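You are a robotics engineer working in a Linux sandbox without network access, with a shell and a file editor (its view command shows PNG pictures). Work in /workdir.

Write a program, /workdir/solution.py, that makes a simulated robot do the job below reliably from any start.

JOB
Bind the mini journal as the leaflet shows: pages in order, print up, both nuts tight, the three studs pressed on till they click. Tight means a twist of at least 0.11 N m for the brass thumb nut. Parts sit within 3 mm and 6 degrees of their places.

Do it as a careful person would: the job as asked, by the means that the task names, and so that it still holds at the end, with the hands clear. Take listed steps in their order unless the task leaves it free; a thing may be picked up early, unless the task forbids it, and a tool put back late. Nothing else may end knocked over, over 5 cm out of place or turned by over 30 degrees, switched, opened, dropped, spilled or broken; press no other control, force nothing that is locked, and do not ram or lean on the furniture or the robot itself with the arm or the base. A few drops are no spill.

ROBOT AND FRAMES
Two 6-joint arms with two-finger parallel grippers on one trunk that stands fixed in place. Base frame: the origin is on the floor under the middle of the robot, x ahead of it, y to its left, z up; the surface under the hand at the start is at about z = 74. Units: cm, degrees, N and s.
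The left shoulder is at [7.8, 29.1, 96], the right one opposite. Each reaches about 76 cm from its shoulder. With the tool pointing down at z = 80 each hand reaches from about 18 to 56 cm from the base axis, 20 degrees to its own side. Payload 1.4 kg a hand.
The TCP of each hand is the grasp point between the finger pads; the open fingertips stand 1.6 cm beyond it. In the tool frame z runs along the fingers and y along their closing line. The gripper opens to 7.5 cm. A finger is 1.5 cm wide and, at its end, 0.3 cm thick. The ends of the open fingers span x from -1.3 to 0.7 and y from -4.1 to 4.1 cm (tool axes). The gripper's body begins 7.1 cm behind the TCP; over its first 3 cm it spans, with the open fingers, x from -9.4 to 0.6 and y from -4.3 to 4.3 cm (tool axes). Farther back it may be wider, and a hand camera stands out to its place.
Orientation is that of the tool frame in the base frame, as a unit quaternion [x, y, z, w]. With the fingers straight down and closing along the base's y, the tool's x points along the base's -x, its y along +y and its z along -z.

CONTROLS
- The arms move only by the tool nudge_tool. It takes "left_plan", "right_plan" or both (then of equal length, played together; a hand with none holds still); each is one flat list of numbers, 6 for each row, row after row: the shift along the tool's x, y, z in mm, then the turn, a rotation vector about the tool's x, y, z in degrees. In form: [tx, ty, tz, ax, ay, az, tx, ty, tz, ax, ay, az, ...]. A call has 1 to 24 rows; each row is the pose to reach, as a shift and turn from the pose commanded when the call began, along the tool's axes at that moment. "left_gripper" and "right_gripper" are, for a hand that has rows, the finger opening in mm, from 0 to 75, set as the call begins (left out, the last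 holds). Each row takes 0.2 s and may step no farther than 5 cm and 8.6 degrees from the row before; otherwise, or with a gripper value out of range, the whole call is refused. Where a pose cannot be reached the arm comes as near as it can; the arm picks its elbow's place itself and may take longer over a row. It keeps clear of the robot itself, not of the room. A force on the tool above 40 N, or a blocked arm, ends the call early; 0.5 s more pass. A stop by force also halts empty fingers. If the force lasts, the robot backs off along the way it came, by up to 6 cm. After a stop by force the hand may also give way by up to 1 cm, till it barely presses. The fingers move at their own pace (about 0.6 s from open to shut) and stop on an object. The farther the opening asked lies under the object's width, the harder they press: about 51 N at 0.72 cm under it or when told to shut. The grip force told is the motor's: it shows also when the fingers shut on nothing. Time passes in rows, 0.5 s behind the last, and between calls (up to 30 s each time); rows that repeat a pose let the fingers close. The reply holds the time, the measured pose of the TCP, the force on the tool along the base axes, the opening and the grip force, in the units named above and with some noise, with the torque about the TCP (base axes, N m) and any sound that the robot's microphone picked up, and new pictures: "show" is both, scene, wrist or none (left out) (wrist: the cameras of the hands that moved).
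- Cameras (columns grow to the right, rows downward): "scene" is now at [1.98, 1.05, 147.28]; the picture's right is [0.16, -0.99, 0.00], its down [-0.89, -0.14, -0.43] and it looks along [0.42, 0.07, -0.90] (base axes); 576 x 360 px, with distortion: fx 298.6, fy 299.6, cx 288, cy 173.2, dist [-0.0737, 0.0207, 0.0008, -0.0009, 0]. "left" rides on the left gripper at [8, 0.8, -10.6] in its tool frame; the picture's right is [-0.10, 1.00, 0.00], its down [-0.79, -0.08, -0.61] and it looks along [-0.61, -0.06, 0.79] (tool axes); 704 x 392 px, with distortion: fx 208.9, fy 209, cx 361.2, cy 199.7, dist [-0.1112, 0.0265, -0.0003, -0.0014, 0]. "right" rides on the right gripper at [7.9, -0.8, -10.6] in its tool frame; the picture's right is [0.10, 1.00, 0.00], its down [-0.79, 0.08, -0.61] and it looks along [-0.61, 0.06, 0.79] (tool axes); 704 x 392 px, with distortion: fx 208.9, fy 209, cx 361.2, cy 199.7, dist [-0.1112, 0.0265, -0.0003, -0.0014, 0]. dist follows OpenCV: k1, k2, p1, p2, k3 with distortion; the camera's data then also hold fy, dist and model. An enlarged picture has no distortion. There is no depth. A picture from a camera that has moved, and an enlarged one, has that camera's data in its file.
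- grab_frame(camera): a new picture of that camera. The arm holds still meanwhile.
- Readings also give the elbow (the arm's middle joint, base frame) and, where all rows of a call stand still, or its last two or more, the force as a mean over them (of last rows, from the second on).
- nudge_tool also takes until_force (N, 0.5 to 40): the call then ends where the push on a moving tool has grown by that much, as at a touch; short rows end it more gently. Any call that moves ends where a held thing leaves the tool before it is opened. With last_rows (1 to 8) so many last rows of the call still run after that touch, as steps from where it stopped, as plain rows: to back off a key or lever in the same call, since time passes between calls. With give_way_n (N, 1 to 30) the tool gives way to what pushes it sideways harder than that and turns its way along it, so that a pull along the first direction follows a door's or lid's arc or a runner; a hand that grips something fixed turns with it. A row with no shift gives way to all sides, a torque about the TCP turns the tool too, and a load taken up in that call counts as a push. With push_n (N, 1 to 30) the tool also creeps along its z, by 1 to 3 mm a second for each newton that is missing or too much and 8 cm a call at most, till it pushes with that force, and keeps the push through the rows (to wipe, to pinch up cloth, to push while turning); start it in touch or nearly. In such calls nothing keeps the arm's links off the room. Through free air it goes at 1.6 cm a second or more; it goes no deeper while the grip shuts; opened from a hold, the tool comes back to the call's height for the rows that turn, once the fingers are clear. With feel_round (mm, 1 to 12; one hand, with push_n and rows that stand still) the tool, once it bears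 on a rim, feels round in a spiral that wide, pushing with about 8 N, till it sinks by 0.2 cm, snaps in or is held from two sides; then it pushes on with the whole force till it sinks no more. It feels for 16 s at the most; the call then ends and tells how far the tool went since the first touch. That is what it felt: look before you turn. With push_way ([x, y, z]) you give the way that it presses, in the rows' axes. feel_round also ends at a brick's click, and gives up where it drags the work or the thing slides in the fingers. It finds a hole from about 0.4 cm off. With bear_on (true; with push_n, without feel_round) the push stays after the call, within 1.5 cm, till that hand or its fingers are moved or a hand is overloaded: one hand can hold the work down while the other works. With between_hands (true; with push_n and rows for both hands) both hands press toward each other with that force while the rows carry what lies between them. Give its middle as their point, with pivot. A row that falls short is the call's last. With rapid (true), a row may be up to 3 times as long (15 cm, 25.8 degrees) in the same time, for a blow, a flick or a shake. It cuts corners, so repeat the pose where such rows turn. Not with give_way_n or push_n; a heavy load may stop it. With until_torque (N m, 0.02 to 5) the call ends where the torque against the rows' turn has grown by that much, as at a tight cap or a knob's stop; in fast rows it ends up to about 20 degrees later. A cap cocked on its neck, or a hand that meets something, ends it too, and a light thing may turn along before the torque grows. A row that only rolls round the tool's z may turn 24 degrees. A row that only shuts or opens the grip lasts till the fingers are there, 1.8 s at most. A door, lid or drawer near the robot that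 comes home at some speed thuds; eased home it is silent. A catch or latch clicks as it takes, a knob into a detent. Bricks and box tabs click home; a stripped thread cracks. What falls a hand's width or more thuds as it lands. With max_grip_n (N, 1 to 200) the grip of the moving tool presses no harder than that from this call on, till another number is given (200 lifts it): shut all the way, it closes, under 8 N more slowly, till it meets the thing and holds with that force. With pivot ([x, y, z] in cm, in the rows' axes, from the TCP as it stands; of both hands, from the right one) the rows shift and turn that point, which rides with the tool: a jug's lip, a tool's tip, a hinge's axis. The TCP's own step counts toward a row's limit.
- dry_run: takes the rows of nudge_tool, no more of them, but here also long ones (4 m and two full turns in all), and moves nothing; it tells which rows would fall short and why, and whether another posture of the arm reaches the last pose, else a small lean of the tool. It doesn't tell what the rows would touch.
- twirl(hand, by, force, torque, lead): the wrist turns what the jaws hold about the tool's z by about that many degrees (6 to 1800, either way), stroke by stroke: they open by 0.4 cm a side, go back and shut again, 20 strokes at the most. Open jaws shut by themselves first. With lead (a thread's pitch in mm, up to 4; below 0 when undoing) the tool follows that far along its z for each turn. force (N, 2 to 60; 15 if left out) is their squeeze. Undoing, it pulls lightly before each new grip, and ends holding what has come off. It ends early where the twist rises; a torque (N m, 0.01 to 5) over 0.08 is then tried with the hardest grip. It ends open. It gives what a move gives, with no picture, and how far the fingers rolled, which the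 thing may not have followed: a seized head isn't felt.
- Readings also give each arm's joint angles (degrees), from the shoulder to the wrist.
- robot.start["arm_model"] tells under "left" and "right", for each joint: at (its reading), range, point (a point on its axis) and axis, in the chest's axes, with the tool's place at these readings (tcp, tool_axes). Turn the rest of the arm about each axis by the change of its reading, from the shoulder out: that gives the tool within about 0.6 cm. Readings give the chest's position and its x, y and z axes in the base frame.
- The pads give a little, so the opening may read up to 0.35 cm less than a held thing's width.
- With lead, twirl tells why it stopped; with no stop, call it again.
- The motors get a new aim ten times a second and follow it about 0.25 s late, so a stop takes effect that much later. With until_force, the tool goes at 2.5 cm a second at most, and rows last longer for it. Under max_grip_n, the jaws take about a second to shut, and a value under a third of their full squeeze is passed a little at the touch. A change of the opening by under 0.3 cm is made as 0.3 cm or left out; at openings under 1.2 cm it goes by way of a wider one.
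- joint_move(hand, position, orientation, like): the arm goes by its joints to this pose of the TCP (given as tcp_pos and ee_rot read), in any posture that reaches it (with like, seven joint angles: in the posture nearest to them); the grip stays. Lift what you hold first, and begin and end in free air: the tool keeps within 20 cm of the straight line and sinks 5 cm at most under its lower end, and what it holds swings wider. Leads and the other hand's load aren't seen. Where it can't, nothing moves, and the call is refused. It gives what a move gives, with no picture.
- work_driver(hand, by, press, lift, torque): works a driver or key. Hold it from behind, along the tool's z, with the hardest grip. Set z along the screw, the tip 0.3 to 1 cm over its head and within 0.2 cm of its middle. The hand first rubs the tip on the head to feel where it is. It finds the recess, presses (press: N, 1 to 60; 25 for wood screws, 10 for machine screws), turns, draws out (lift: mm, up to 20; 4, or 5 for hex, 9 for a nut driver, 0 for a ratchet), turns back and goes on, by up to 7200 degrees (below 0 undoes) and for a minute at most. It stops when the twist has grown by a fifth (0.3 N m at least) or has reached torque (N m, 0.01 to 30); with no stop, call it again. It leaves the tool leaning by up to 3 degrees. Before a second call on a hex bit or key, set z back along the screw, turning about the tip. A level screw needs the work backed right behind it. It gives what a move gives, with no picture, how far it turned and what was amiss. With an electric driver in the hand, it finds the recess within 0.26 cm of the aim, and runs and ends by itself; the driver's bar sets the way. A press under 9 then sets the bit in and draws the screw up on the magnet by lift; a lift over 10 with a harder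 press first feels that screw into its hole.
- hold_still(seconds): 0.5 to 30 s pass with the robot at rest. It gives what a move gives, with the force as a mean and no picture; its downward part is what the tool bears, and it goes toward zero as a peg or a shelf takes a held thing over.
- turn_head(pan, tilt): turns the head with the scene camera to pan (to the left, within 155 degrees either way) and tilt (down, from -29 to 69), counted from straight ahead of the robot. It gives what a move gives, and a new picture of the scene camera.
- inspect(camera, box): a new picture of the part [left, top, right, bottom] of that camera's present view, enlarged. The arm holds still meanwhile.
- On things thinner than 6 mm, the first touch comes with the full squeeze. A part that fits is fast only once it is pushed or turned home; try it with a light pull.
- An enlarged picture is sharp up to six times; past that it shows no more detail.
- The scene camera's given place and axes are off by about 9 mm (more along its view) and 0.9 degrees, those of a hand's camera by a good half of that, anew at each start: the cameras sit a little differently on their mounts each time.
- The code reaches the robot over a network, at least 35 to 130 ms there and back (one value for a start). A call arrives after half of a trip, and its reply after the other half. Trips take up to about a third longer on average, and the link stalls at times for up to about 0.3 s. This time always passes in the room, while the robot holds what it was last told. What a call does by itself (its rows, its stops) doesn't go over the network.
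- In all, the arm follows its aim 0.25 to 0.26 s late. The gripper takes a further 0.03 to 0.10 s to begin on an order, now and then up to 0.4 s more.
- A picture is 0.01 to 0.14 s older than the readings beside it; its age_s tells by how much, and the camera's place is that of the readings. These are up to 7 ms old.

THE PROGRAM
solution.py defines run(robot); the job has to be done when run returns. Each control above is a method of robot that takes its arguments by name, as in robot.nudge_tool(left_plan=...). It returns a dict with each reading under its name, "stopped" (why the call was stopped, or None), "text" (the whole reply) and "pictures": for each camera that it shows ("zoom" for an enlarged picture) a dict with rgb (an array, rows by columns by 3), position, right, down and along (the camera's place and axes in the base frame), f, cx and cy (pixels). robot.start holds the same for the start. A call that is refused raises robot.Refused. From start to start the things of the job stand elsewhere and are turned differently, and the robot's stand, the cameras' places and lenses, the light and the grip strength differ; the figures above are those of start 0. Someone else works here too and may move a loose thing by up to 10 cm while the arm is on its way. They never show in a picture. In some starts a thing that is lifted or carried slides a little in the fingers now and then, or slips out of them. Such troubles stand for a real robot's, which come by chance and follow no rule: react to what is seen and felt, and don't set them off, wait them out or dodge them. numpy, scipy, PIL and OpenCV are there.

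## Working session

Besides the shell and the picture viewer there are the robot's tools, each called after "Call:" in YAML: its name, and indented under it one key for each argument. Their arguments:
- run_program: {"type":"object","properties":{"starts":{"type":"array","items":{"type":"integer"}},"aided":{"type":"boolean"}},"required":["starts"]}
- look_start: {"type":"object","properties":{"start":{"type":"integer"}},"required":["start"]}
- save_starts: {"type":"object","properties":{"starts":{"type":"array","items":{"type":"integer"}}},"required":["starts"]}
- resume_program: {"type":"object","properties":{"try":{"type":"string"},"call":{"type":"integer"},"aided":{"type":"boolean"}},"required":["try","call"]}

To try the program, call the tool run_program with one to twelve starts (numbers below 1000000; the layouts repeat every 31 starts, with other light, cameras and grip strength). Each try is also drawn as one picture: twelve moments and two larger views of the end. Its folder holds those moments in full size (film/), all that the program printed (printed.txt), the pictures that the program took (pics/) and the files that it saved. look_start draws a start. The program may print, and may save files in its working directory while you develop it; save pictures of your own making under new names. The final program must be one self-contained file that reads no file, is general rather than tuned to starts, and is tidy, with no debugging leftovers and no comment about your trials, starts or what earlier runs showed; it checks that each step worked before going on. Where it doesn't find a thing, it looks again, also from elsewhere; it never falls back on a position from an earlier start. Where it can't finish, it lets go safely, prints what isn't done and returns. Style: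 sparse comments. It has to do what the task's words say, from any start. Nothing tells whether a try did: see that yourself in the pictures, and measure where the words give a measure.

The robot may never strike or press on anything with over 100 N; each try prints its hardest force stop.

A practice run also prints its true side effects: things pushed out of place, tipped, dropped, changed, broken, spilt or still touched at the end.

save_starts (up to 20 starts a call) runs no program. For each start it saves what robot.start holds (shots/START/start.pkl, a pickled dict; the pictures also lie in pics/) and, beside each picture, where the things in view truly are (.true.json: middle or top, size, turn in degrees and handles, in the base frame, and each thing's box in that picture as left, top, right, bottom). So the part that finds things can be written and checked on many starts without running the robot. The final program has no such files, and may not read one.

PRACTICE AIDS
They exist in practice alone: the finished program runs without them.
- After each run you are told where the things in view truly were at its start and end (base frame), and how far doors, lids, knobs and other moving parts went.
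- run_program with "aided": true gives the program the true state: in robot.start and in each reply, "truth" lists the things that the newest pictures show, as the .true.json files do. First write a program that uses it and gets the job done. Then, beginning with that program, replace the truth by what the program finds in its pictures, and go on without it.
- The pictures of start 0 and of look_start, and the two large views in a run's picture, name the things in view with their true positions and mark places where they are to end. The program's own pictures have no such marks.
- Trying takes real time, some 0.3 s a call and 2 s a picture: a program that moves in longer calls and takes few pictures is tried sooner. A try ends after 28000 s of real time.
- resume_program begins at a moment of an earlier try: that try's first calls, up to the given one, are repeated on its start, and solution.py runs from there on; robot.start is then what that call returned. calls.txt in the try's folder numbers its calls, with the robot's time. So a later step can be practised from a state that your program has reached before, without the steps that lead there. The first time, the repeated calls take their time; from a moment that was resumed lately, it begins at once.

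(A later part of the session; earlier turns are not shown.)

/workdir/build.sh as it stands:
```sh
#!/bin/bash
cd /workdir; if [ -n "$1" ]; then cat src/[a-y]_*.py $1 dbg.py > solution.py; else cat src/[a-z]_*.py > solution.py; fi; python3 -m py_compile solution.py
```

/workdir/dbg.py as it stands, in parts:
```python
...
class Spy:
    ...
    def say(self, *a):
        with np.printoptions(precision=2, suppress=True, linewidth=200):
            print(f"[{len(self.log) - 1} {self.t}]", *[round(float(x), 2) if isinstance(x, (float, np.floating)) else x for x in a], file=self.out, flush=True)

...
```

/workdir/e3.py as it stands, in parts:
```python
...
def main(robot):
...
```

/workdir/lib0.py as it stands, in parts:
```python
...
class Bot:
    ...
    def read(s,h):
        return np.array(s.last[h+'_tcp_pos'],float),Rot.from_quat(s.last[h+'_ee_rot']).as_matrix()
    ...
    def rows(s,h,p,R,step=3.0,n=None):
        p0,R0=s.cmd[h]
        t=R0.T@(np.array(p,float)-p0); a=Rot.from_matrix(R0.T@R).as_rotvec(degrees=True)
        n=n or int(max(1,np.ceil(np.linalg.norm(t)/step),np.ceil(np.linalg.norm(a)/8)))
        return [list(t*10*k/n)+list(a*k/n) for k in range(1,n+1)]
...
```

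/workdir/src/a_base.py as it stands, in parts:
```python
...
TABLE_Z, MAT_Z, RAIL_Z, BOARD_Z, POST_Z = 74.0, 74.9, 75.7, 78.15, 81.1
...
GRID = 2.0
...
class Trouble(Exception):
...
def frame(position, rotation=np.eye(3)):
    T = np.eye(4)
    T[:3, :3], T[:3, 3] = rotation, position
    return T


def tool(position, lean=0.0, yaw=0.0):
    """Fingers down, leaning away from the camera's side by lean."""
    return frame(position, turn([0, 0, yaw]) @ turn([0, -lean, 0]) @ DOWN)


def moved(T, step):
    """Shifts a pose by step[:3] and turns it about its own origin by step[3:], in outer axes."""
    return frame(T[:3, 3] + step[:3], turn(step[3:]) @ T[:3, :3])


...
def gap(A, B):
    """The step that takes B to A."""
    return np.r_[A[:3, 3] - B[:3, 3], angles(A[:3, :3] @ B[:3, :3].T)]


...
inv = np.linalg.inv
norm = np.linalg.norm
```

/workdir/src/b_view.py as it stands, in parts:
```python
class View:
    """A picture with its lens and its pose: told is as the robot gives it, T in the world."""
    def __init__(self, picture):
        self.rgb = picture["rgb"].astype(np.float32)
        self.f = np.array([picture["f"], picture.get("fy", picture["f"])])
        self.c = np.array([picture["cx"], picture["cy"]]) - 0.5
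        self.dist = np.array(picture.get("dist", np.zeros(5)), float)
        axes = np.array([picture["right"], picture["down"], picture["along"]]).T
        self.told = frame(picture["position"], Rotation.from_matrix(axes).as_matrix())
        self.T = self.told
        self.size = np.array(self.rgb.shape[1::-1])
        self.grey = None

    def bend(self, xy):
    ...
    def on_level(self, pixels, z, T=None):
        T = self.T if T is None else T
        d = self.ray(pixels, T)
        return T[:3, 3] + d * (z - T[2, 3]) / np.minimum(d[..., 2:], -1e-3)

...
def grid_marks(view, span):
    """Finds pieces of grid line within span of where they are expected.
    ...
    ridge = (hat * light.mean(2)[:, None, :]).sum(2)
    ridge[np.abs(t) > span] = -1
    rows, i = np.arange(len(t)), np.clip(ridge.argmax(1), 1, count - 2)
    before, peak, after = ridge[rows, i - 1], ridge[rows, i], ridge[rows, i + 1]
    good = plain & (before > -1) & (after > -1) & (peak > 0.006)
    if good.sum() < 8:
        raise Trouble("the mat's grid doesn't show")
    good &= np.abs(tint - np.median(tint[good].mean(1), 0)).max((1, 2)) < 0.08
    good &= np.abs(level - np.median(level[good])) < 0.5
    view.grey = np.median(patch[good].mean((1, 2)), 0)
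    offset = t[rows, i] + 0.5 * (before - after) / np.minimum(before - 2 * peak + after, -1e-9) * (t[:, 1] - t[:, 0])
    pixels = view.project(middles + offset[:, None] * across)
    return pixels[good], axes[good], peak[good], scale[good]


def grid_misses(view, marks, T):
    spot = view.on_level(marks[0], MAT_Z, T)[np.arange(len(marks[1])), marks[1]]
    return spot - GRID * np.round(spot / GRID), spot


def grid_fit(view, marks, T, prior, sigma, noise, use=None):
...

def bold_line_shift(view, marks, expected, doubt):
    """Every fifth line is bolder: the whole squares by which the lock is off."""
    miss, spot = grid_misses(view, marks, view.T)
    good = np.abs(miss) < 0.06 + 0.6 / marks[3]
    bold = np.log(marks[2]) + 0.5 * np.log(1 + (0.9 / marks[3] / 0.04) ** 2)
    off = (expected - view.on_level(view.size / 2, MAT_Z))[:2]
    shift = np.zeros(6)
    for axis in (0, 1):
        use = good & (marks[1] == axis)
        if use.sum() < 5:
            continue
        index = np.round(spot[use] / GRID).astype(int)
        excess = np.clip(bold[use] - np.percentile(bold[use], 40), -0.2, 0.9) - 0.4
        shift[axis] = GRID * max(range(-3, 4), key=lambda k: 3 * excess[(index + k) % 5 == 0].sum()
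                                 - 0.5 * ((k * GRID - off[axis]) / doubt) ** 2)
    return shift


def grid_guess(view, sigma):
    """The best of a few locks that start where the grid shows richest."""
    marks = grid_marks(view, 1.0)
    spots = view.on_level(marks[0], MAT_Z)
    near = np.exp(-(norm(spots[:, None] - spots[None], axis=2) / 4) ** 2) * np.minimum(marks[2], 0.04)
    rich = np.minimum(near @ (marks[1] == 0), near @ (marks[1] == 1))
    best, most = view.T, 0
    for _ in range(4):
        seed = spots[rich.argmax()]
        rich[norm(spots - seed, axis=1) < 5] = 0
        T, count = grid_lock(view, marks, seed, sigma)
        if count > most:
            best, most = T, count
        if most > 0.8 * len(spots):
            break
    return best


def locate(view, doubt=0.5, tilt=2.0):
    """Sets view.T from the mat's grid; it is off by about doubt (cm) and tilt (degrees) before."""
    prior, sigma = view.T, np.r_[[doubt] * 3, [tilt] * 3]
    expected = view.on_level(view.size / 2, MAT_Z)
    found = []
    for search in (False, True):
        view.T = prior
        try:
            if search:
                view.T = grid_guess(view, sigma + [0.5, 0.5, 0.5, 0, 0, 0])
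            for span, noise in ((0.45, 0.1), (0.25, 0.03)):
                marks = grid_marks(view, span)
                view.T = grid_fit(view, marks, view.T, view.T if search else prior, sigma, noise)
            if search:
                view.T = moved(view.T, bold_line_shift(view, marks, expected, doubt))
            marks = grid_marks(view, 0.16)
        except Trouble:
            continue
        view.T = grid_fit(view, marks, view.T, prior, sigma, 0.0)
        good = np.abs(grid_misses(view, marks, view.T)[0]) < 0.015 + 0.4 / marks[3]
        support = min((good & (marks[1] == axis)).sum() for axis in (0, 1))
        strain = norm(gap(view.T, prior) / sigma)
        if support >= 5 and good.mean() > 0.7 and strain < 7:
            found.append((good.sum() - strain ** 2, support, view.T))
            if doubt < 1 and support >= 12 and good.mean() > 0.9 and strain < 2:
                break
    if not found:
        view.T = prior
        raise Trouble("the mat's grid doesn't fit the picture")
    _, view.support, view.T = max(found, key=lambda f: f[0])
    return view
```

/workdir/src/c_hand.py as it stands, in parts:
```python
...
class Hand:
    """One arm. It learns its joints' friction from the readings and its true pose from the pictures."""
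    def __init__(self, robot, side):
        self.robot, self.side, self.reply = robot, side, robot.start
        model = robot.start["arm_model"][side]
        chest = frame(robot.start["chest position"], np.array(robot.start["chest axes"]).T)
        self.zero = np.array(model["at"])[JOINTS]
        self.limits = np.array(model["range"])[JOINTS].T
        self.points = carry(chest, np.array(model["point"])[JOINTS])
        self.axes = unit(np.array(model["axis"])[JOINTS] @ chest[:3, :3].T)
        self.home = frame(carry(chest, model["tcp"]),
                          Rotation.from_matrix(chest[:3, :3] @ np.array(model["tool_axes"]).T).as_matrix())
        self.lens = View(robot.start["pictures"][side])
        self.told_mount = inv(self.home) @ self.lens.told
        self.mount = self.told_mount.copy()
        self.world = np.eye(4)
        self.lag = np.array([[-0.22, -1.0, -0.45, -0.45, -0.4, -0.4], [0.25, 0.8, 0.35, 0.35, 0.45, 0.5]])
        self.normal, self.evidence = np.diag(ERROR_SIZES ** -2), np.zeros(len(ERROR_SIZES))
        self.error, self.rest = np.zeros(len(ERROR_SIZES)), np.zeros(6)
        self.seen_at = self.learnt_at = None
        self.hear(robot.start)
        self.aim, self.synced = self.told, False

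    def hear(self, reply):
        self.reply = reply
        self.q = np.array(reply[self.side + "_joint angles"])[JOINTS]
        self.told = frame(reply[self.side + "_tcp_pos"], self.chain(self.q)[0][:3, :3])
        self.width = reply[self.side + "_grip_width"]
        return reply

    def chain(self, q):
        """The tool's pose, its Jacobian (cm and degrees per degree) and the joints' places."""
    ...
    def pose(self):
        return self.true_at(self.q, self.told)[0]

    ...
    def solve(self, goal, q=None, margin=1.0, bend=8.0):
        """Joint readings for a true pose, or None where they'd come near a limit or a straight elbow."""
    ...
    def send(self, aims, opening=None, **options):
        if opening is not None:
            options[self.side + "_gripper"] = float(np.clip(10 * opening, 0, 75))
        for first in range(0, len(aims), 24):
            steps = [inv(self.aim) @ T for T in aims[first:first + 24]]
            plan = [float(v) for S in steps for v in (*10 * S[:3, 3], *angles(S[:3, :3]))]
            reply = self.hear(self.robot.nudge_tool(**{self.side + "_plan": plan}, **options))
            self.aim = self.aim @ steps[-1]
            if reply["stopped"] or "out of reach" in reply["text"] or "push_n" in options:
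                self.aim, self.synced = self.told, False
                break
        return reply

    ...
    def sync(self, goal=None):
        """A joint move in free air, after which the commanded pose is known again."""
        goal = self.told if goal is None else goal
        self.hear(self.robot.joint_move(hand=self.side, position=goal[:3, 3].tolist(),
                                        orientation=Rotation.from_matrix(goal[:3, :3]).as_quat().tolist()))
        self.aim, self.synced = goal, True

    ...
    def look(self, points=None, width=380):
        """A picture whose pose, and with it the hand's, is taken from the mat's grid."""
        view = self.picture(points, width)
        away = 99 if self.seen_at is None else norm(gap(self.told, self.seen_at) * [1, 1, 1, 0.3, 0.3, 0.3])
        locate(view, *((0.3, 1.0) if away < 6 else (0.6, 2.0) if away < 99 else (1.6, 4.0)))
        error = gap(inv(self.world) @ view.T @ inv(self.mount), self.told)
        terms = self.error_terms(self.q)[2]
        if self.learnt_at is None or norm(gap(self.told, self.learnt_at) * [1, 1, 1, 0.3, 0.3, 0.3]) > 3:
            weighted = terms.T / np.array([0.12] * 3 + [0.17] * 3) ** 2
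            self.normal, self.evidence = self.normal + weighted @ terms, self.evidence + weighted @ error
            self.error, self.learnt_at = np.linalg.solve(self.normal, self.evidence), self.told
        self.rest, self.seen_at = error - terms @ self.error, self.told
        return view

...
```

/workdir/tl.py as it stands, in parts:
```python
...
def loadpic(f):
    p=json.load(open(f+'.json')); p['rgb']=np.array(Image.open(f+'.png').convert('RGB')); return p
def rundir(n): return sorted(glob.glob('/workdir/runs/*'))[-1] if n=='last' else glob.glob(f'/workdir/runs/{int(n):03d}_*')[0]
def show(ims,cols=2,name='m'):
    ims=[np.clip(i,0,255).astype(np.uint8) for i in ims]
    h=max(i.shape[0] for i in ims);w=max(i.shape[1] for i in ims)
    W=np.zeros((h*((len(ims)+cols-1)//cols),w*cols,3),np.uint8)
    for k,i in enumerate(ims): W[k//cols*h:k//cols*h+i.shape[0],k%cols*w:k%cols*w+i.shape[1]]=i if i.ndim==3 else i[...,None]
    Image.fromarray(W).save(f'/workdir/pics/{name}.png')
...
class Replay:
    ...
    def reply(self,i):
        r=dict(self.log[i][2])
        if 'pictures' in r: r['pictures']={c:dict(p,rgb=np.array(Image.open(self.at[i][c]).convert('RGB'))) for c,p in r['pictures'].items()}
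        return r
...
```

View /workdir/pics/m.png

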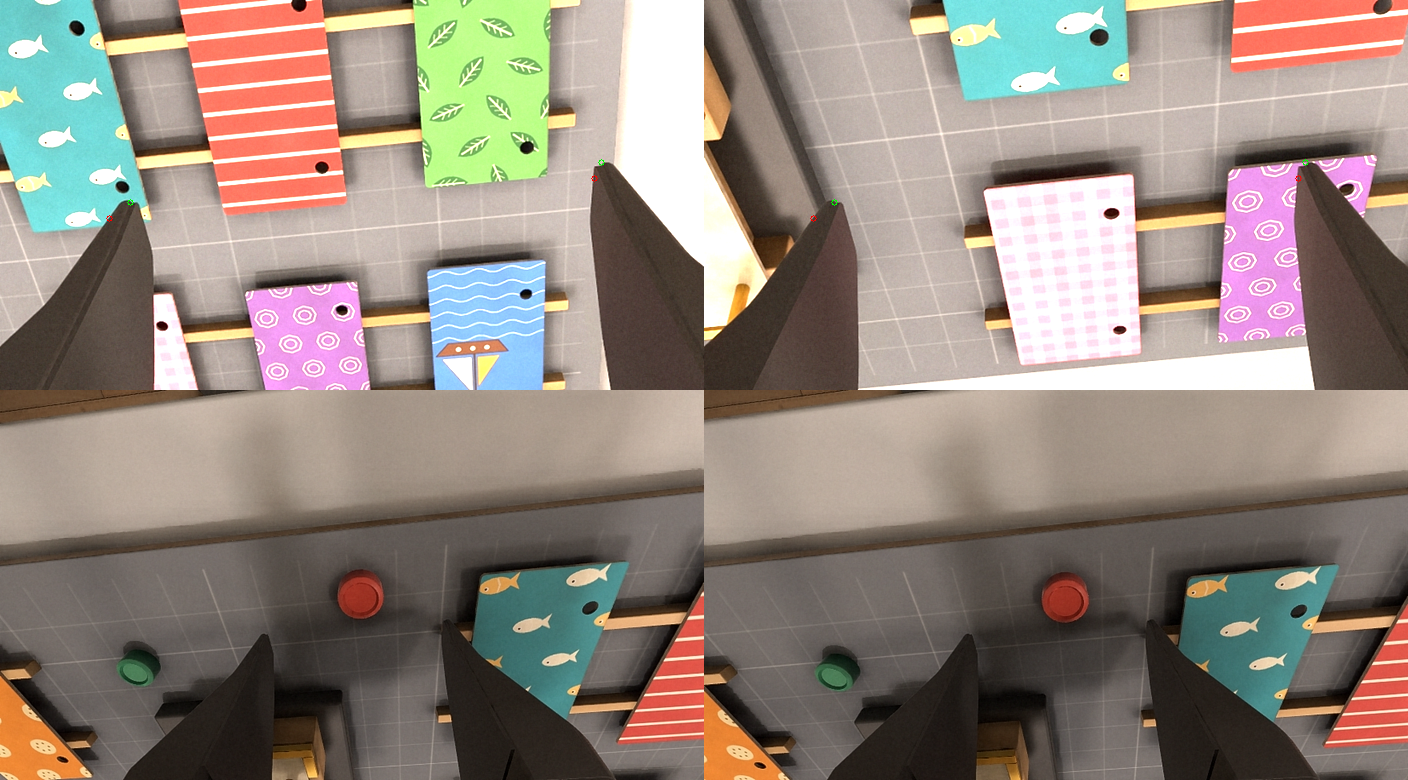

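```bash
cd /workdir; python3 - <<'E'
s=open('src/b_view.py').read()
i=s.index('def bold_line_shift('); j=s.index('def grid_guess(')
s=s[:i]+'''def bold_line_votes(view, marks, axis):
    """Every fifth line is bolder: the evidence for each of the five ways the lock may lie."""
    miss, spot = grid_misses(view, marks, view.T)
    use = (np.abs(miss) < 0.03 + 0.6 / marks[3]) & (marks[1] == axis)
    index, strength = np.round(spot[use] / GRID).astype(int), np.log(marks[2][use])
    places = view.on_level(marks[0][use], MAT_Z)
    beside = (norm(places[:, None] - places[None], axis=2) < 4.7) & (index[:, None] != index[None])
    excess = np.array([s - np.median(strength[b]) if b.sum() > 1 else np.nan for s, b in zip(strength, beside)])
    votes = np.zeros(5)
    for line in np.unique(index):
        values = excess[(index == line) & ~np.isnan(excess)]
        if len(values):
            votes[line % 5] += min(len(values), 5) * (np.clip(np.median(values), 0, 0.8) - 0.35)
    return votes


def bold_line_shift(view, marks, expected, doubt):
    off, shift = (expected - view.on_level(view.size / 2, MAT_Z))[:2], np.zeros(6)
    for axis in (0, 1):
        votes = bold_line_votes(view, marks, axis)
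        shift[axis] = GRID * max(range(-2, 3), key=lambda k: votes[-k % 5]
                                 - 1.5 * np.log1p(((k * GRID - off[axis]) / (doubt + 0.5)) ** 2))
    return shift


'''+s[j:]
s=s.replace('''            if search:
                view.T = moved(view.T, bold_line_shift(view, marks, expected, doubt))
''','''            view.T = moved(view.T, bold_line_shift(view, marks, expected, doubt))
''')
s=s.replace('''        view.T = grid_fit(view, marks, view.T, prior, sigma, 0.0)
''','''        view.T = grid_fit(view, marks, view.T, view.T, sigma, 0.0)
''').replace("strain < 7:","strain < 9:")
open('src/b_view.py','w').write(s)
s=open('src/c_hand.py').read()
s=s.replace('''        for first in range(0, len(aims), 24):
            steps = [inv(self.aim) @ T for T in aims[first:first + 24]]
''','''        rows = [self.aim]
        for T in aims:
            start, step = rows[-1], gap(T, rows[-1])
            count = int(max(norm(step[:3]) / 4.8, norm(step[3:]) / 8.3)) + 1
            rows += [moved(start, step * k / count) for k in range(1, count + 1)]
        for first in range(1, len(rows), 24):
            steps = [inv(self.aim) @ T for T in rows[first:first + 24]]
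''')
open('src/c_hand.py','w').write(s)
E
cat > t13.py <<'E'
from tl import *
import tl
cases=[(15,[42.5,8.5,0]),(14,[42.5,8.5,0]),(16,[42.5,8.5,0]),(7,[42.5,8.5,0])]
for run,o in cases:
  for f in sorted(glob.glob(f'{rundir(run)}/pics/*.png'))[3::(1 if run!=7 else 3)]:
    v=View(loadpic(f[:-4])); v.T=P=frame(-np.array(o))@v.told
    try: locate(v,1.6,4)
    except Trouble as e: print(run,f[-13:],e); continue
    m=grid_marks(v,.25); V=[bold_line_votes(v,m,a) for a in (0,1)]
    print(run,f[-13:-4],gap(v.T,P)[:3],[(round(float(x[0]),1),round(float(x[1:].max()),1)) for x in V],v.support)
E
python3 t13.py | tr -s ' '
```

```text
15 003_scene.png the mat's grid doesn't fit the picture
15 /004_zoom [ 0.66 -0.09 -1.61] [(6.3, -0.8), (3.6, -1.8)] 61
15 /005_zoom [ 0.55 -0.04 -1.7 ] [(5.8, -2.6), (6.7, -3.7)] 117
15 /006_zoom [ 0.62 -0.18 -1.62] [(6.3, -1.4), (5.2, -2.3)] 96
15 /007_zoom [ 0.66 -0.2 1.21] [(2.3, 0.0), (1.3, -0.9)] 27
15 /009_zoom [0.28 0.25 0.83] [(3.2, -0.7), (3.7, -0.7)] 35
15 /011_zoom [0.62 0. 1.11] [(5.9, -2.8), (6.6, -3.5)] 86
15 /014_zoom [ 0.61 -0.21 1.24] [(3.2, -0.3), (2.3, -0.3)] 33
15 /016_zoom [ 0.29 -0.12 1.09] [(4.1, -0.3), (3.1, -2.8)] 43
15 /019_zoom [0.41 0.55 0.72] [(2.7, -1.8), (4.8, -2.5)] 56
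15 /021_zoom [-1.76 0.51 0.83] [(3.2, -1.0), (2.3, -1.0)] 26
15 /024_zoom [-1.85 0.64 0.32] [(3.6, -0.7), (2.8, -0.3)] 39
15 /026_zoom [-1.76 0.78 0.51] [(6.3, -3.1), (8.6, -2.8)] 117
15 /028_zoom [-1.61 0.66 0.72] [(4.5, -1.6), (4.5, -2.0)] 57
15 /031_zoom [-1.74 0.74 0.62] [(4.1, -0.3), (3.6, -2.0)] 50
15 /033_zoom [-1.71 0.72 0.65] [(2.2, 0.0), (3.2, -0.9)] 31
15 /035_zoom [-1.68 0.74 0.65] [(2.1, 0.0), (2.2, -0.8)] 24
15 /038_zoom [-1.89 0.64 -0.21] [(3.3, -2.3), (5.9, -2.1)] 59
14 /003_zoom [-0.22 -0.26 -0.24] [(2.3, 0.0), (1.1, -1.0)] 27
14 /005_zoom [-0.14 -0.38 -0.35] [(3.6, -0.7), (3.5, -0.7)] 35
14 /008_zoom [-0.2 -0.49 -0.35] [(5.9, -2.1), (7.0, -2.8)] 88
14 /010_zoom [-0.12 -0.51 -0.18] [(3.2, -0.6), (3.4, -1.0)] 43
14 /012_zoom [ 0.23 -0.4 0.04] [(2.7, -1.4), (2.3, -1.0)] 25
14 /015_zoom [ 0.34 -1.02 0.2 ] [(3.6, -0.7), (2.2, -0.3)] 33
14 /017_zoom [ 0.37 -0.81 0.11] [(5.9, -2.5), (8.4, -5.1)] 108
14 /020_zoom [ 0.16 -0.92 0.05] [(3.2, -1.2), (5.2, -2.3)] 50
14 /024_zoom [-0.13 -0.3 -0.21] [(2.7, -0.3), (0.9, -0.3)] 31
14 /026_zoom [-0.11 -0.34 -0.23] [(2.3, -0.3), (0.5, -0.3)] 22
14 /028_zoom [-0.09 -0.37 -0.23] [(1.8, -0.3), (0.5, -0.3)] 16
14 /030_zoom [-0.1 -0.38 -0.26] [(1.8, -0.3), (0.4, -0.3)] 14
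14 /033_zoom [-0.09 -0.4 -0.24] [(0.0, 0.0), (0.0, 0.0)] 13
14 /035_zoom [-0.06 -0.48 -0.22] [(0.9, -0.3), (0.5, -0.3)] 13
14 /037_zoom.png the mat's grid doesn't fit the picture
14 /039_zoom [-0.05 -0.47 -0.17] [(0.0, 0.0), (0.0, 0.0)] 15
14 /041_zoom [-0.07 -0.47 -0.26] [(0.9, -0.3), (0.5, -0.3)] 16
14 /045_zoom [-0.06 -0.47 -0.25] [(1.8, -0.3), (0.5, -0.3)] 15
14 /047_zoom [-0.05 -0.45 -0.23] [(0.7, -0.3), (0.5, -0.3)] 17
14 /049_zoom.png the mat's grid doesn't fit the picture
14 /052_zoom [-0.13 -0.39 -0.43] [(2.3, -1.5), (5.0, -2.4)] 45
14 /066_zoom [-0.2 -0.44 -0.42] [(2.3, -2.1), (5.3, -2.5)] 47
14 /075_zoom [-0.21 -0.45 -0.4 ] [(2.3, -1.5), (4.9, -2.4)] 46
14 /076_zoom [-0.21 -0.44 -0.39] [(2.3, -1.7), (4.8, -2.4)] 46
16 /003_zoom [ 0.63 -0.21 1.16] [(2.3, 0.0), (1.3, -1.0)] 25
16 /005_zoom [0.25 0.25 0.85] [(3.2, -1.0), (3.3, -0.3)] 35
16 /008_zoom [0.7 0.32 0.94] [(5.9, -2.0), (7.9, -2.6)] 84
16 /010_zoom [0.73 0.52 0.91] [(2.7, -1.0), (3.1, -1.7)] 33
16 /012_zoom [0.75 0.55 0.99] [(2.1, -1.0), (3.1, -1.3)] 32
7 /006_zoom [-0.34 -0.54 -0.41] [(2.3, -1.3), (3.7, -2.5)] 52
7 /015_zoom [-0.29 -0.53 -0.4 ] [(2.3, -1.3), (4.2, -2.5)] 51
7 /025_zoom [-0.23 -0.39 -0.47] [(2.7, -1.8), (4.6, -2.0)] 52
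7 /035_zoom [-0.22 -0.39 -0.47] [(4.1, -1.4), (4.5, -2.6)] 53
7 /045_zoom [-0.33 -0.51 -0.42] [(2.3, -1.3), (4.0, -2.5)] 54
7 /055_zoom [-0.27 -0.47 -0.42] [(2.3, -1.4), (4.2, -2.0)] 49
7 /065_zoom [-0.2 -0.34 -0.43] [(2.3, -1.8), (4.0, -2.5)] 51
7 /075_zoom [-0.23 -0.4 -0.42] [(2.3, -1.1), (3.8, -2.3)] 53
7 /084_zoom [-0.33 -0.55 -0.48] [(2.3, -1.8), (4.0, -2.5)] 52
7 /094_zoom [-0.33 -0.55 -0.44] [(2.7, -1.8), (3.7, -2.5)] 53
7 /104_zoom [-0.34 -0.5 -0.44] [(2.3, -1.8), (3.8, -2.5)] 51
7 /114_zoom [-0.3 -0.52 -0.46] [(2.3, -1.8), (4.0, -2.4)] 49
7 /123_zoom [-0.25 -0.41 -0.53] [(2.3, 0.4), (0.9, -0.6)] 20
7 /130_zoom [-0.21 -0.38 -0.51] [(2.3, 0.3), (0.9, 0.0)] 17
7 /135_left [-0.57 -0.11 0.14] [(6.5, -1.4), (4.1, -1.8)] 62
7 139_right [ 0.26 -1.21 -0.04] [(2.6, -1.8), (5.0, -1.6)] 63
numpy/_core/fromnumeric.py:3860: RuntimeWarning: Mean of empty slice.
  return _methods._mean(a, axis=axis, dtype=dtype,
numpy/_core/_methods.py:136: RuntimeWarning: invalid value encountered in divide
  ret = um.true_divide(
numpy/_core/_methods.py:144: RuntimeWarning: invalid value encountered in divide
  ret = ret.dtype.type(ret / rcount)
```

```bash
cd /workdir; python3 - <<'E'
s=open('src/b_view.py').read()
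s=s.replace('''    good &= np.abs(level - np.median(level[good])) < 0.5
    view.grey''','''    good &= np.abs(level - np.median(level[good] if good.any() else level)) < 0.5
    if good.sum() < 8:
        raise Trouble("the mat's grid doesn't show")
    view.grey''')
s=s.replace("self.grey = None\n","self.grey, self.support = None, 0\n")
open('src/b_view.py','w').write(s)
s=open('src/c_hand.py').read()
s=s.replace('''        locate(view, *((0.3, 1.0) if away < 6 else (0.6, 2.0) if away < 99 else (1.6, 4.0)))
''','''        try:
            locate(view, *((0.3, 1.0) if away < 6 else (0.6, 2.0) if away < 99 else (1.6, 4.0)))
        except Trouble:
            if self.seen_at is None:
                raise
            view.grey = self.grey
            return view
        self.grey = view.grey
''').replace("self.seen_at = self.learnt_at = None","self.seen_at = self.learnt_at = self.grey = None")
open('src/c_hand.py','w').write(s)
E
./build.sh e3.py
```

```text
(no output)
```

Call:
run_program:
  starts: [17]
  aided: true

```text
start 17: the program ran to its end; ended at 87 s after 84 calls; force stops 0; side effects: none; picture: runs/017_start17/film.png
truly, at the start (base frame, cm): red page middle [35.0, 31.5, 75.8], turned -90.0 degrees; yellow page middle [50.0, -5.4, 75.8], turned -90.0 degrees; blue page middle [50.0, 40.5, 75.8], turned -90.0 degrees; brown page middle [35.0, -14.5, 75.8], turned -90.0 degrees; pink page middle [50.0, 22.5, 75.8], turned -90.0 degrees; green page middle [35.0, 40.6, 75.8], turned -90.0 degrees; orange page middle [35.0, -5.5, 75.8], turned -90.0 degrees; purple page middle [50.0, 31.6, 75.8], turned -90.0 degrees; teal page middle [35.0, 22.5, 75.8], turned -90.0 degrees; rose-printed cover middle [50.0, -14.5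, 76.0], turned -90.0 degrees; dark spine strip middle [50.0, -23.0, 75.8], turned -90.0 degrees; red cover stud middle [30.1, 14.9, 75.3], turned 119.0 degrees; green cover stud middle [32.9, 3.7, 75.3], turned -95.0 degrees; brass thumb nut middle [58.7, 1.0, 74.8], turned -92.0 degrees; brass thumb nut middle [54.7, 7.5, 75.6], turned -84.0 degrees; journal back board middle [42.5, 8.5, 79.5], turned -90.0 degrees
truly, at the end (base frame, cm): red page middle [42.6, 8.4, 78.2], turned -90.0 degrees; yellow page middle [42.5, 8.8, 79.8], turned -90.0 degrees; blue page middle [50.0, 40.5, 75.8], turned -90.0 degrees; brown page middle [35.0, -14.4, 75.8], turned -90.0 degrees; pink page middle [50.0, 22.5, 75.8], turned -90.0 degrees; green page middle [35.0, 40.6, 75.8], turned -90.0 degrees; orange page middle [35.0, -5.5, 75.8], turned -90.0 degrees; purple page middle [50.0, 31.6, 75.8], turned -90.0 degrees; teal page middle [35.0, 22.5, 75.8], turned -90.0 degrees; rose-printed cover middle [50.0, -14.5, 76.0], turned -90.0 degrees; dark spine strip middle [50.0, -23.0, 75.8], turned -90.0 degrees; red cover stud middle [30.1, 14.9, 75.3], turned 119.0 degrees; green cover stud middle [32.9, 3.7, 75.3], turned -95.0 degrees; blue cover stud middle [58.2, -15.0, 74.8], turned -23.0 degrees; brass thumb nut middle [54.7, 7.5, 75.6], turned -84.0 degrees; journal back board middle [42.6, 8.5, 79.5], turned -90.0 degrees
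```

```bash
cd /workdir; d=$(ls -d runs/* | tail -1); cat $d/dbg.txt | cut -c1-220 | tr -s ' '
```

```text
[11 10.0] touch left 1.77 [ 0.19 0.05 -0.03] [1.5, 2.5, 5.9] [ 0.04 -0.23 -0.52]
[21 22.7] touch right 1.76 [ 0.2 -0.23 0.27] [1.4, 0.4, 6.0] [ 1.35 0.2 -0.8 ]
[22 27.6] == red page left 0 0
[28 34.0] pick [-0.01 0.07 0.04 0.02 0.05 0.42] True 5.56 [-0.02 -0.09 -0.01 0.12 -0.05 -0.17] depth 0.34 [0.8 0.73 1. 1. 0.75 0.81]
[30 37.5] hover [-0.23 0.25 1.51 -0.23 0.25 1.53] slip [-0.01 0. -0.01 0.01 -0.21 0.04] 56
[32 39.1] hover [-0.19 0.11 0.14 -0.19 0.1 0.1 ] slip [-0.01 0. 0.02 -0.01 0.1 -0.03] 51
[38 43.4] hover [ 0.04 -0.04 -0.08 0.04 -0.03 -0.05] slip [ 0.01 -0. -0.02 0.14 -0.07 0.05] 49
[40 45.7] down [ 0.14 0. 0.6 0.14 -0.04 0.52] slip [ 0.04 0.01 -0.01 -0.23 0.68 -0.03] tip 0.24 [-0.1, -0.1, 0.7]
[43 48.2] laid [ 0.05 -0.01 0.13 -1.1 0.08 -0.58] [0.77 0.63 1. 0.83 0.69 0.69]
[43 48.2] level 78.48
[43 48.2] == yellow page right 20 0
[50 60.4] pick [0.01 0.03 0.02 0.14 0.17 0.2 ] True 5.4 [ 0.02 -0.04 0.01 0.01 0.13 -0.02] depth 0.71 [1. 0.93 1. 1. 1. 1. ]
[52 63.2] hover [-0.13 0.11 1.07 -0.13 0.13 1.11] slip [ 0.04 0. -0.01 0.01 -0.25 0.07] 60
[54 64.7] hover [-0.15 0.22 -0.31 -0.15 0.25 -0.3 ] slip [-0. -0. 0. -0.05 -0. 0.02] 55
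[59 68.4] hover [ 0.17 -0.16 -0.15 0.17 -0.18 0.03] slip [-0.01 0. 0.01 -0.12 0.06 -0.08] 57
[65 72.7] hover [-0.05 0.11 0.19 -0.05 0.11 0.27] slip [ 0.01 -0. -0. 0.03 -0.1 0.04] 59
[71 77.4] hover [ 0.16 -0.08 -0.2 0.16 -0.03 0.11] slip [ 0.03 -0. 0.07 -0.41 -1.24 -0.32] 57
[76 80.9] hover [-0.18 0.11 -0.09 -0.18 0.14 -0.06] slip [-0.03 0. -0.07 0.47 1.24 0.33] 56
[79 82.8] hover [-0.02 0.03 -0.1 -0.02 -0. -0.01] slip [-0. 0. 0.01 -0.13 -0.02 -0.06] 58
[81 84.9] down [0.03 0.14 2.54 0.03 0.19 2.56] slip [-0. -0. -0. 0.14 0.24 0.05] tip 1.82 [-0.7, 0.6, 6.8]
[84 87.3] laid None [0.03 0.13 0.33 0.28 0.06 0.56]
```

```bash
cd /workdir; cat > t9.py <<'E'
from tl import *
exec(open('e3.py').read())
r=Replay(17); say=lambda *a:None
ims={}
old=Hand.follow
def fo(self,path,extra=0.,**k):
    q0=self.q; lead,way=old(self,path,extra,**k)
    if r.i>44: print(r.i,len(path),'want',path[-1]-q0,'cmd-q0',lead-q0,'got',self.q-q0,'lag',lead-self.q)
    return lead,way
Hand.follow=fo
oldl=Hand.look
def lk(self,*a):
    v=oldl(self,*a); ims[r.i]=v.rgb
    if r.i>44: print('   look',r.i,gap(self.pose,self.world@self.told),self.pose[:3,3],self.q)
    return v
Hand.look=lk
try: main(r)
except (Done,Trouble) as e: print(e)
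show([ims[i] for i in (40,43,50,79,81,84)])
E
python3 t9.py | tr -s ' '
```

```text
45 17 want [ 42.48 50.84 -28.8 -40.23 8.83 41.38] cmd-q0 [ 42.7 51.75 -28.42 -40.82 9.32 41.72] got [ 42.6 50.7 -28.6 -40.5 8.7 41.4] lag [ 0.1 1.05 0.18 -0.32 0.62 0.32]
 look 46 [-0.05 0.07 0.26 -0.26 -1.24 -1.64] [ 6.75 -13.75 79.78] [30. 52.3 70.8 40.4 97.7 27.1]
47 3 want [-0.01 2.51 1.49 -4.13 0.83 0.08] cmd-q0 [-0.03 3.46 1.83 -4.66 1.32 0.41] got [ 0.1 2.4 1.8 -4.3 1.1 0.3] lag [-0.13 1.06 0.03 -0.36 0.22 0.11]
 look 48 [-0.06 0.06 0.28 -0.23 -1.26 -1.6 ] [ 6.91 -13.94 77.2 ] [30.1 54.7 72.6 36.1 98.8 27.4]
 look 50 [-0.06 0.06 0.24 -0.21 -1.29 -1.62] [ 6.8 -13.95 76.82] [30.1 54.9 73.1 35.5 98.7 27.7]
51 10 want [ 17.85 5.36 -27.54 25.93 4.51 17.64] cmd-q0 [ 18.07 6.32 -28.16 26.28 5.01 17.97] got [ 18. 5.1 -26.3 24.8 4.6 17.7] lag [ 0.07 1.22 -1.86 1.48 0.41 0.27]
 look 52 [-0.03 0.14 0.08 -0.04 -1.82 -1.53] [-0.88 0.18 83.55] [ 48.1 60. 46.8 60.3 103.3 45.4]
53 3 want [-0.25 0.83 0.85 -1.45 -0.19 -0.08] cmd-q0 [-0.51 1.85 1.13 -1.94 -0.64 -0.47] got [-0.3 0.8 1.6 -2.3 -0.4 0. ] lag [-0.21 1.05 -0.47 0.36 -0.24 -0.47]
 look 54 [-0.23 0.3 0.05 -0.07 -1.88 -1.32] [-0.89 0.29 82.16] [ 47.8 60.8 48.4 58. 102.9 45.4]
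55 1 want [ 0. -0.59 0.47 0. 0.83 0. ] cmd-q0 [-0.04 -1.59 0.74 0.04 1.31 -0.04] got [ 0.2 -0.8 1.3 -0.8 0.5 0.1] lag [-0.24 -0.79 -0.56 0.84 0.81 -0.14]
56 1 want [0. 0. 0. 0. 1. 0.29] cmd-q0 [-0.04 0.01 -0.23 0.04 1.48 0.61] got [0. 0.1 0. 0. 0.2 0.3] lag [-0.04 -0.09 -0.23 0.04 1.28 0.31]
57 1 want [ 0. -0.26 0. 0. 0.72 -0.23] cmd-q0 [-0.04 -1.26 -0.23 0.04 1.32 -0.63] got [ 0.1 -0.2 -0.2 0.1 0.8 -0.5] lag [-0.14 -1.06 -0.03 -0.06 0.52 -0.13]
58 1 want [0. 0. 0. 0. 0.31 0. ] cmd-q0 [-0.04 0.01 -0.23 0.04 0.79 -0.04] got [ 0. 0.1 -0.3 0.3 0.3 0.1] lag [-0.04 -0.09 0.07 -0.26 0.49 -0.14]
 look 59 [-0.1 0.19 0.02 -0.05 -1.83 -1.46] [-0.6 -0.09 82.41] [ 48.1 60. 49.2 57.6 104.7 45.4]
60 1 want [ 0. 0. 0. 0. -0.75 0. ] cmd-q0 [-0.04 0.01 -0.23 0.04 -1.21 -0.04] got [ 0. 0.1 -0.6 0.5 -1. 0. ] lag [-0.04 -0.09 0.37 -0.46 -0.21 -0.04]
61 1 want [ 0. 0. 0. 0. 0.42 -0.22] cmd-q0 [-0.04 0.01 -0.23 0.04 0.9 -0.62] got [ 0. 0. 0. 0.2 0.7 -0.3] lag [-0.04 0.01 -0.23 -0.16 0.2 -0.32]
62 1 want [ 0. 0. 0. 0. -0.15 0.4 ] cmd-q0 [-0.04 0.01 -0.23 0.04 -0.6 0.72] got [-0.2 0. -0.2 0.2 -0.4 0.4] lag [ 0.16 0.01 -0.03 -0.16 -0.2 0.32]
63 1 want [ 0. 0.25 0. 0. -0.26 0.54] cmd-q0 [-0.04 1.27 -0.23 0.04 -0.71 0.86] got [ 0. 0. 0. 0. -0.6 0.4] lag [-0.04 1.27 -0.23 0.04 -0.11 0.46]
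64 1 want [ 0. 0. 0. 0. 0. -0.31] cmd-q0 [-0.04 0.01 -0.23 0.04 0.01 -0.71] got [-0.1 0. 0.1 -0.2 0.1 -0.4] lag [ 0.06 0.01 -0.33 0.24 -0.09 -0.31]
 look 65 [-0.21 0.28 0.04 -0.07 -1.84 -1.34] [-0.81 0.17 82.68] [ 47.8 60.1 48.5 58.3 103.5 45.5]
66 1 want [0. 0.23 0. 0. 0.33 0. ] cmd-q0 [-0.04 1.25 -0.23 0.04 0.81 -0.04] got [ 0.1 0.1 0.3 -0.5 0.3 0. ] lag [-0.14 1.15 -0.53 0.54 0.51 -0.04]
67 1 want [ 0. 0. 0. 0. 0.15 -0.46] cmd-q0 [-0.04 0.01 -0.23 0.04 0.63 -0.86] got [-0.1 -0.1 0.5 -0.5 0.2 -0.4] lag [ 0.06 0.11 -0.73 0.54 0.43 -0.46]
68 1 want [ 0. 0. 0. 0. -0.2 -0.47] cmd-q0 [-0.04 0.01 -0.23 0.04 -0.65 -0.86] got [ 0.2 0. -0.1 0.1 -0.5 -0.3] lag [-0.24 0.01 -0.13 -0.06 -0.15 -0.56]
69 1 want [0. 0. 0. 0. 0.77 0.48] cmd-q0 [-0.04 0.01 -0.23 0.04 1.25 0.8 ] got [ 0. 0. 0.1 -0.3 0.7 0.7] lag [-0.04 0.01 -0.33 0.34 0.55 0.1 ]
70 1 want [ 0. 0. 0. 0. 0. -0.88] cmd-q0 [-0.04 0.01 -0.23 0.04 0.01 -1.27] got [ 0.1 0. -0.1 0.2 0. -0.9] lag [-0.14 0.01 -0.13 -0.16 0.01 -0.37]
 look 71 [-0.13 0.17 0.02 -0.07 -1.78 -1.48] [-0.63 0.01 82.37] [ 48.1 60.1 49.2 57.3 104.2 44.6]
72 1 want [ 0. 0. 0. 0. -0.53 -0.3 ] cmd-q0 [-0.04 0.01 -0.23 0.04 -0.98 -0.69] got [-0.2 0. -0.1 0.3 -0.7 -0.3] lag [ 0.16 0.01 -0.13 -0.26 -0.28 -0.39]
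73 1 want [ 0. 0. 0. 0. -0.15 0.7 ] cmd-q0 [-0.04 0.01 -0.23 0.04 -0.6 1.02] got [ 0. 0. 0.1 0. -0.5 0.8] lag [-0.04 0.01 -0.33 0.04 -0.1 0.22]
74 1 want [0. 0. 0. 0. 0.35 0. ] cmd-q0 [-0.04 0.01 -0.23 0.04 0.83 -0.04] got [-0.1 0. -0.1 0.1 0.4 -0.1] lag [ 0.06 0.01 -0.13 -0.06 0.43 0.06]
75 1 want [ 0. 0. 0. 0. -0.18 0.16] cmd-q0 [-0.04 0.01 -0.23 0.04 -0.63 0.48] got [ 0. 0. 0. 0.1 -0.4 0.3] lag [-0.04 0.01 -0.23 -0.06 -0.23 0.18]
 look 76 [-0.2 0.29 0.02 -0.16 -1.86 -1.3 ] [-0.93 0.18 82.39] [ 47.8 60.1 49.1 57.8 103. 45.3]
77 1 want [0. 0. 0. 0. 0.7 0.29] cmd-q0 [-0.04 0.01 -0.23 0.04 1.18 0.61] got [0. 0. 0. 0. 0.6 0.4] lag [-0.04 0.01 -0.23 0.04 0.58 0.21]
78 1 want [0. 0. 0. 0. 0.21 0. ] cmd-q0 [-0.04 0.01 -0.23 0.04 0.69 -0.04] got [ 0.1 -0.1 0. -0.1 0.2 -0.1] lag [-0.14 0.11 -0.23 0.14 0.49 0.06]
 look 79 [-0.2 0.29 0.04 -0.09 -1.8 -1.33] [-0.79 0.08 82.41] [ 47.9 60. 49.1 57.7 103.8 45.6]
80 6 want [-0.37 1.36 2.06 -3.12 -0.93 -0.42] cmd-q0 [-0.63 2.38 2.34 -3.5 -1.39 -0.81] got [-0.3 0.3 0.5 -1.1 -1. -0.6] lag [-0.33 2.08 1.84 -2.4 -0.39 -0.21]
 look 81 [-0.21 0.31 0.15 -0.08 -1.91 -1.3 ] [-0.72 0.22 82.12] [ 47.6 60.3 49.6 56.6 102.8 45. ]
83 3 want [-0.03 -1.25 -6.75 7.99 -0.01 -0.04] cmd-q0 [-0.07 -2.25 -7.49 8.45 0.01 -0.07] got [ 0. -0.7 -7. 8.4 0.1 0. ] lag [-0.07 -1.55 -0.49 0.05 -0.09 -0.07]
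 look 84 [-0.23 0.3 -0.05 -0.2 -1.82 -1.29] [-0.96 -0.08 83.87] [ 47.6 61.3 43.1 63.8 102.9 44.9]
```

View /workdir/pics/m.png

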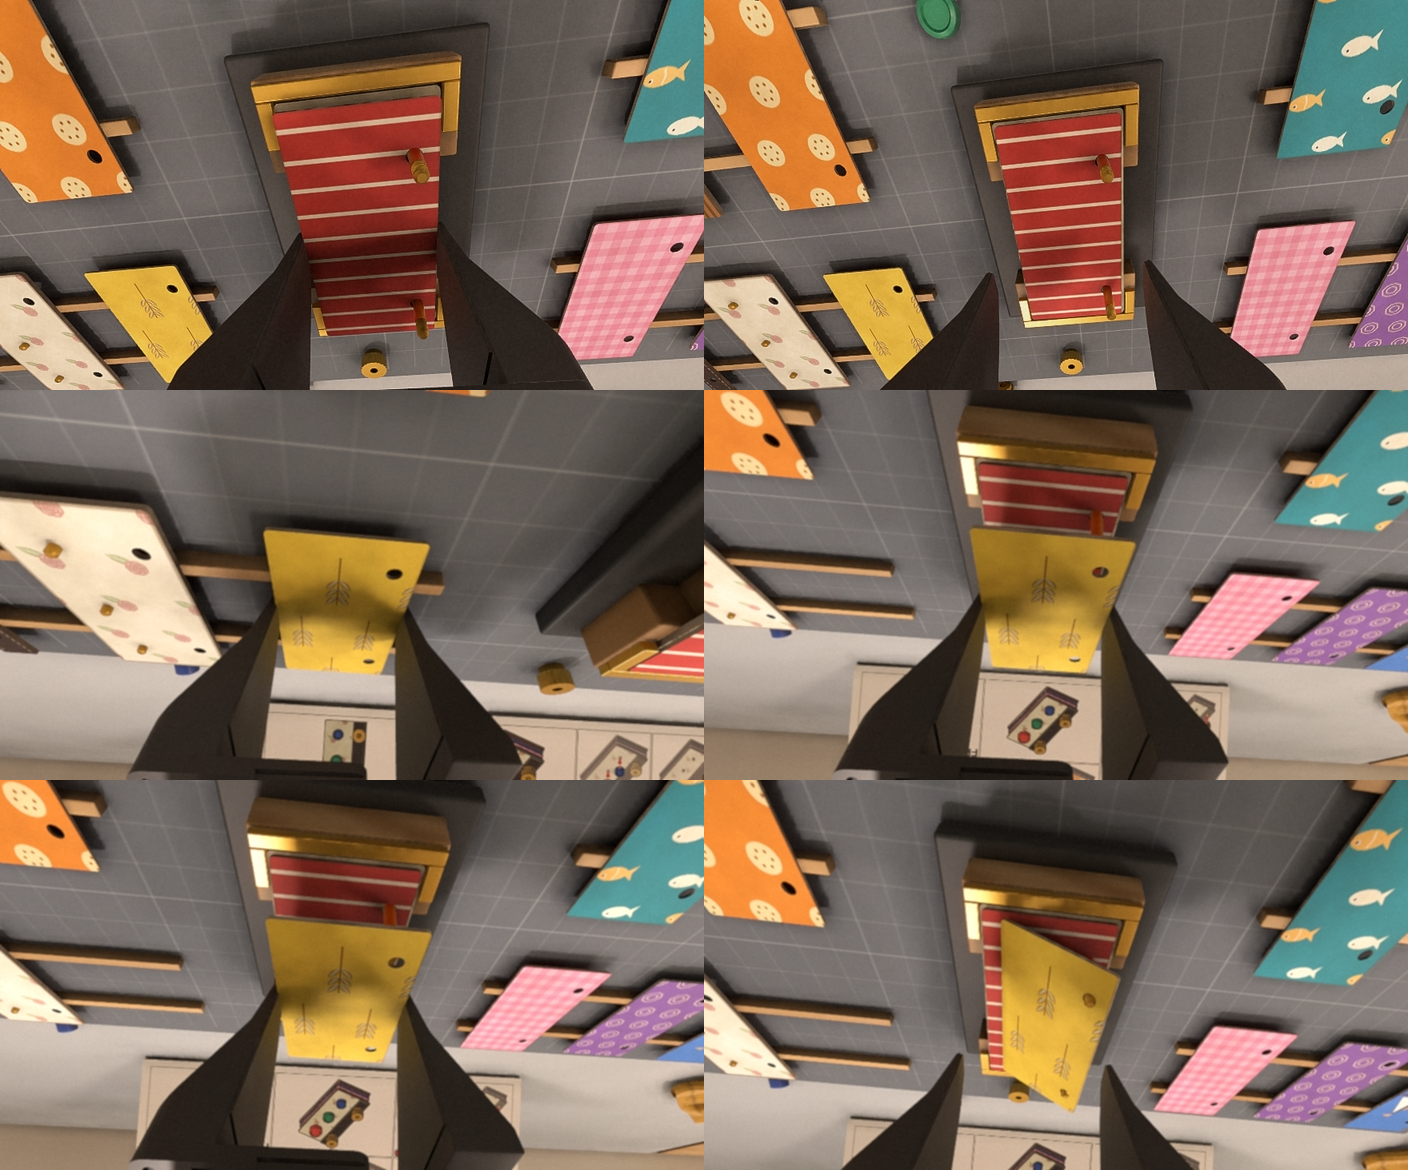

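```bash
cd /workdir
cat > e4.py <<'E'


def main(robot):
    h = Hand(robot, "right")
    h.sync(tool([42, 8, 86], 20))
    q = h.solve(tool([42, 8, 84], 20))
    def show(tag, c):
        say(tag, h.q - c, 10 * (h.told[:3, 3] - h.chain(h.q)[0][:3, 3]), h.reply["right_contact_force"])
    h.send([h.chain(q)[0]])
    show("arrive", q)
    for k in range(6):
        h.hear(robot.hold_still(seconds=0.5))
        show("hold", q)
    for k in range(8):
        h.send([h.aim])
        show("zero", q)
    for k in range(8):
        c = q + np.array([0, 0, 0, 0, 0, (-1) ** k])
        h.send([h.chain(c)[0]])
        show("j6", c)
    for k in range(8):
        c = q + np.array([0, 0, 0, 0, (-1) ** k, 0])
        h.send([h.chain(c)[0]])
        show("j5", c)
    for k in range(8):
        c = q + np.array([0, 1.2 * (-1) ** k, 0, 0, 0, 0])
        h.send([h.chain(c)[0]])
        show("j2", c)
E
./build.sh e4.py
```

```text
(no output)
```

Call:
run_program:
  starts: [17]

```text
start 17: the program ran to its end; ended at 35 s after 40 calls; force stops 0; side effects: none; picture: runs/018_start17/film.png
truly, at the start (base frame, cm): red page middle [35.0, 31.5, 75.8], turned -90.0 degrees; yellow page middle [50.0, -5.4, 75.8], turned -90.0 degrees; blue page middle [50.0, 40.5, 75.8], turned -90.0 degrees; brown page middle [35.0, -14.5, 75.8], turned -90.0 degrees; pink page middle [50.0, 22.5, 75.8], turned -90.0 degrees; green page middle [35.0, 40.6, 75.8], turned -90.0 degrees; orange page middle [35.0, -5.5, 75.8], turned -90.0 degrees; purple page middle [50.0, 31.6, 75.8], turned -90.0 degrees; teal page middle [35.0, 22.5, 75.8], turned -90.0 degrees; rose-printed cover middle [50.0, -14.5, 76.0], turned -90.0 degrees; dark spine strip middle [50.0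, -23.0, 75.8], turned -90.0 degrees; red cover stud middle [30.1, 14.9, 75.3], turned 119.0 degrees; green cover stud middle [32.9, 3.7, 75.3], turned -95.0 degrees; brass thumb nut middle [58.7, 1.0, 74.8], turned -92.0 degrees; brass thumb nut middle [54.7, 7.5, 75.6], turned -84.0 degrees; journal back board middle [42.5, 8.5, 79.5], turned -90.0 degrees
truly, at the end (base frame, cm): red page middle [35.0, 31.5, 75.8], turned -90.0 degrees; yellow page middle [50.0, -5.4, 75.8], turned -90.0 degrees; blue page middle [50.0, 40.5, 75.8], turned -90.0 degrees; brown page middle [35.0, -14.5, 75.8], turned -90.0 degrees; pink page middle [50.0, 22.5, 75.8], turned -90.0 degrees; green page middle [35.0, 40.6, 75.8], turned -90.0 degrees; orange page middle [35.0, -5.5, 75.8], turned -90.0 degrees; purple page middle [50.0, 31.6, 75.8], turned -90.0 degrees; teal page middle [35.0, 22.5, 75.8], turned -90.0 degrees; rose-printed cover middle [50.0, -14.5, 76.0], turned -90.0 degrees; dark spine strip middle [50.0, -23.0, 75.8], turned -90.0 degrees; red cover stud middle [30.1, 14.9, 75.3], turned 119.0 degrees; green cover stud middle [32.9, 3.7, 75.3], turned -95.0 degrees; blue cover stud middle [58.2, -15.0, 74.8], turned -23.0 degrees; brass thumb nut middle [58.7, 1.0, 74.8], turned -92.0 degrees; brass thumb nut middle [54.7, 7.5, 75.6], turned -84.0 degrees
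```

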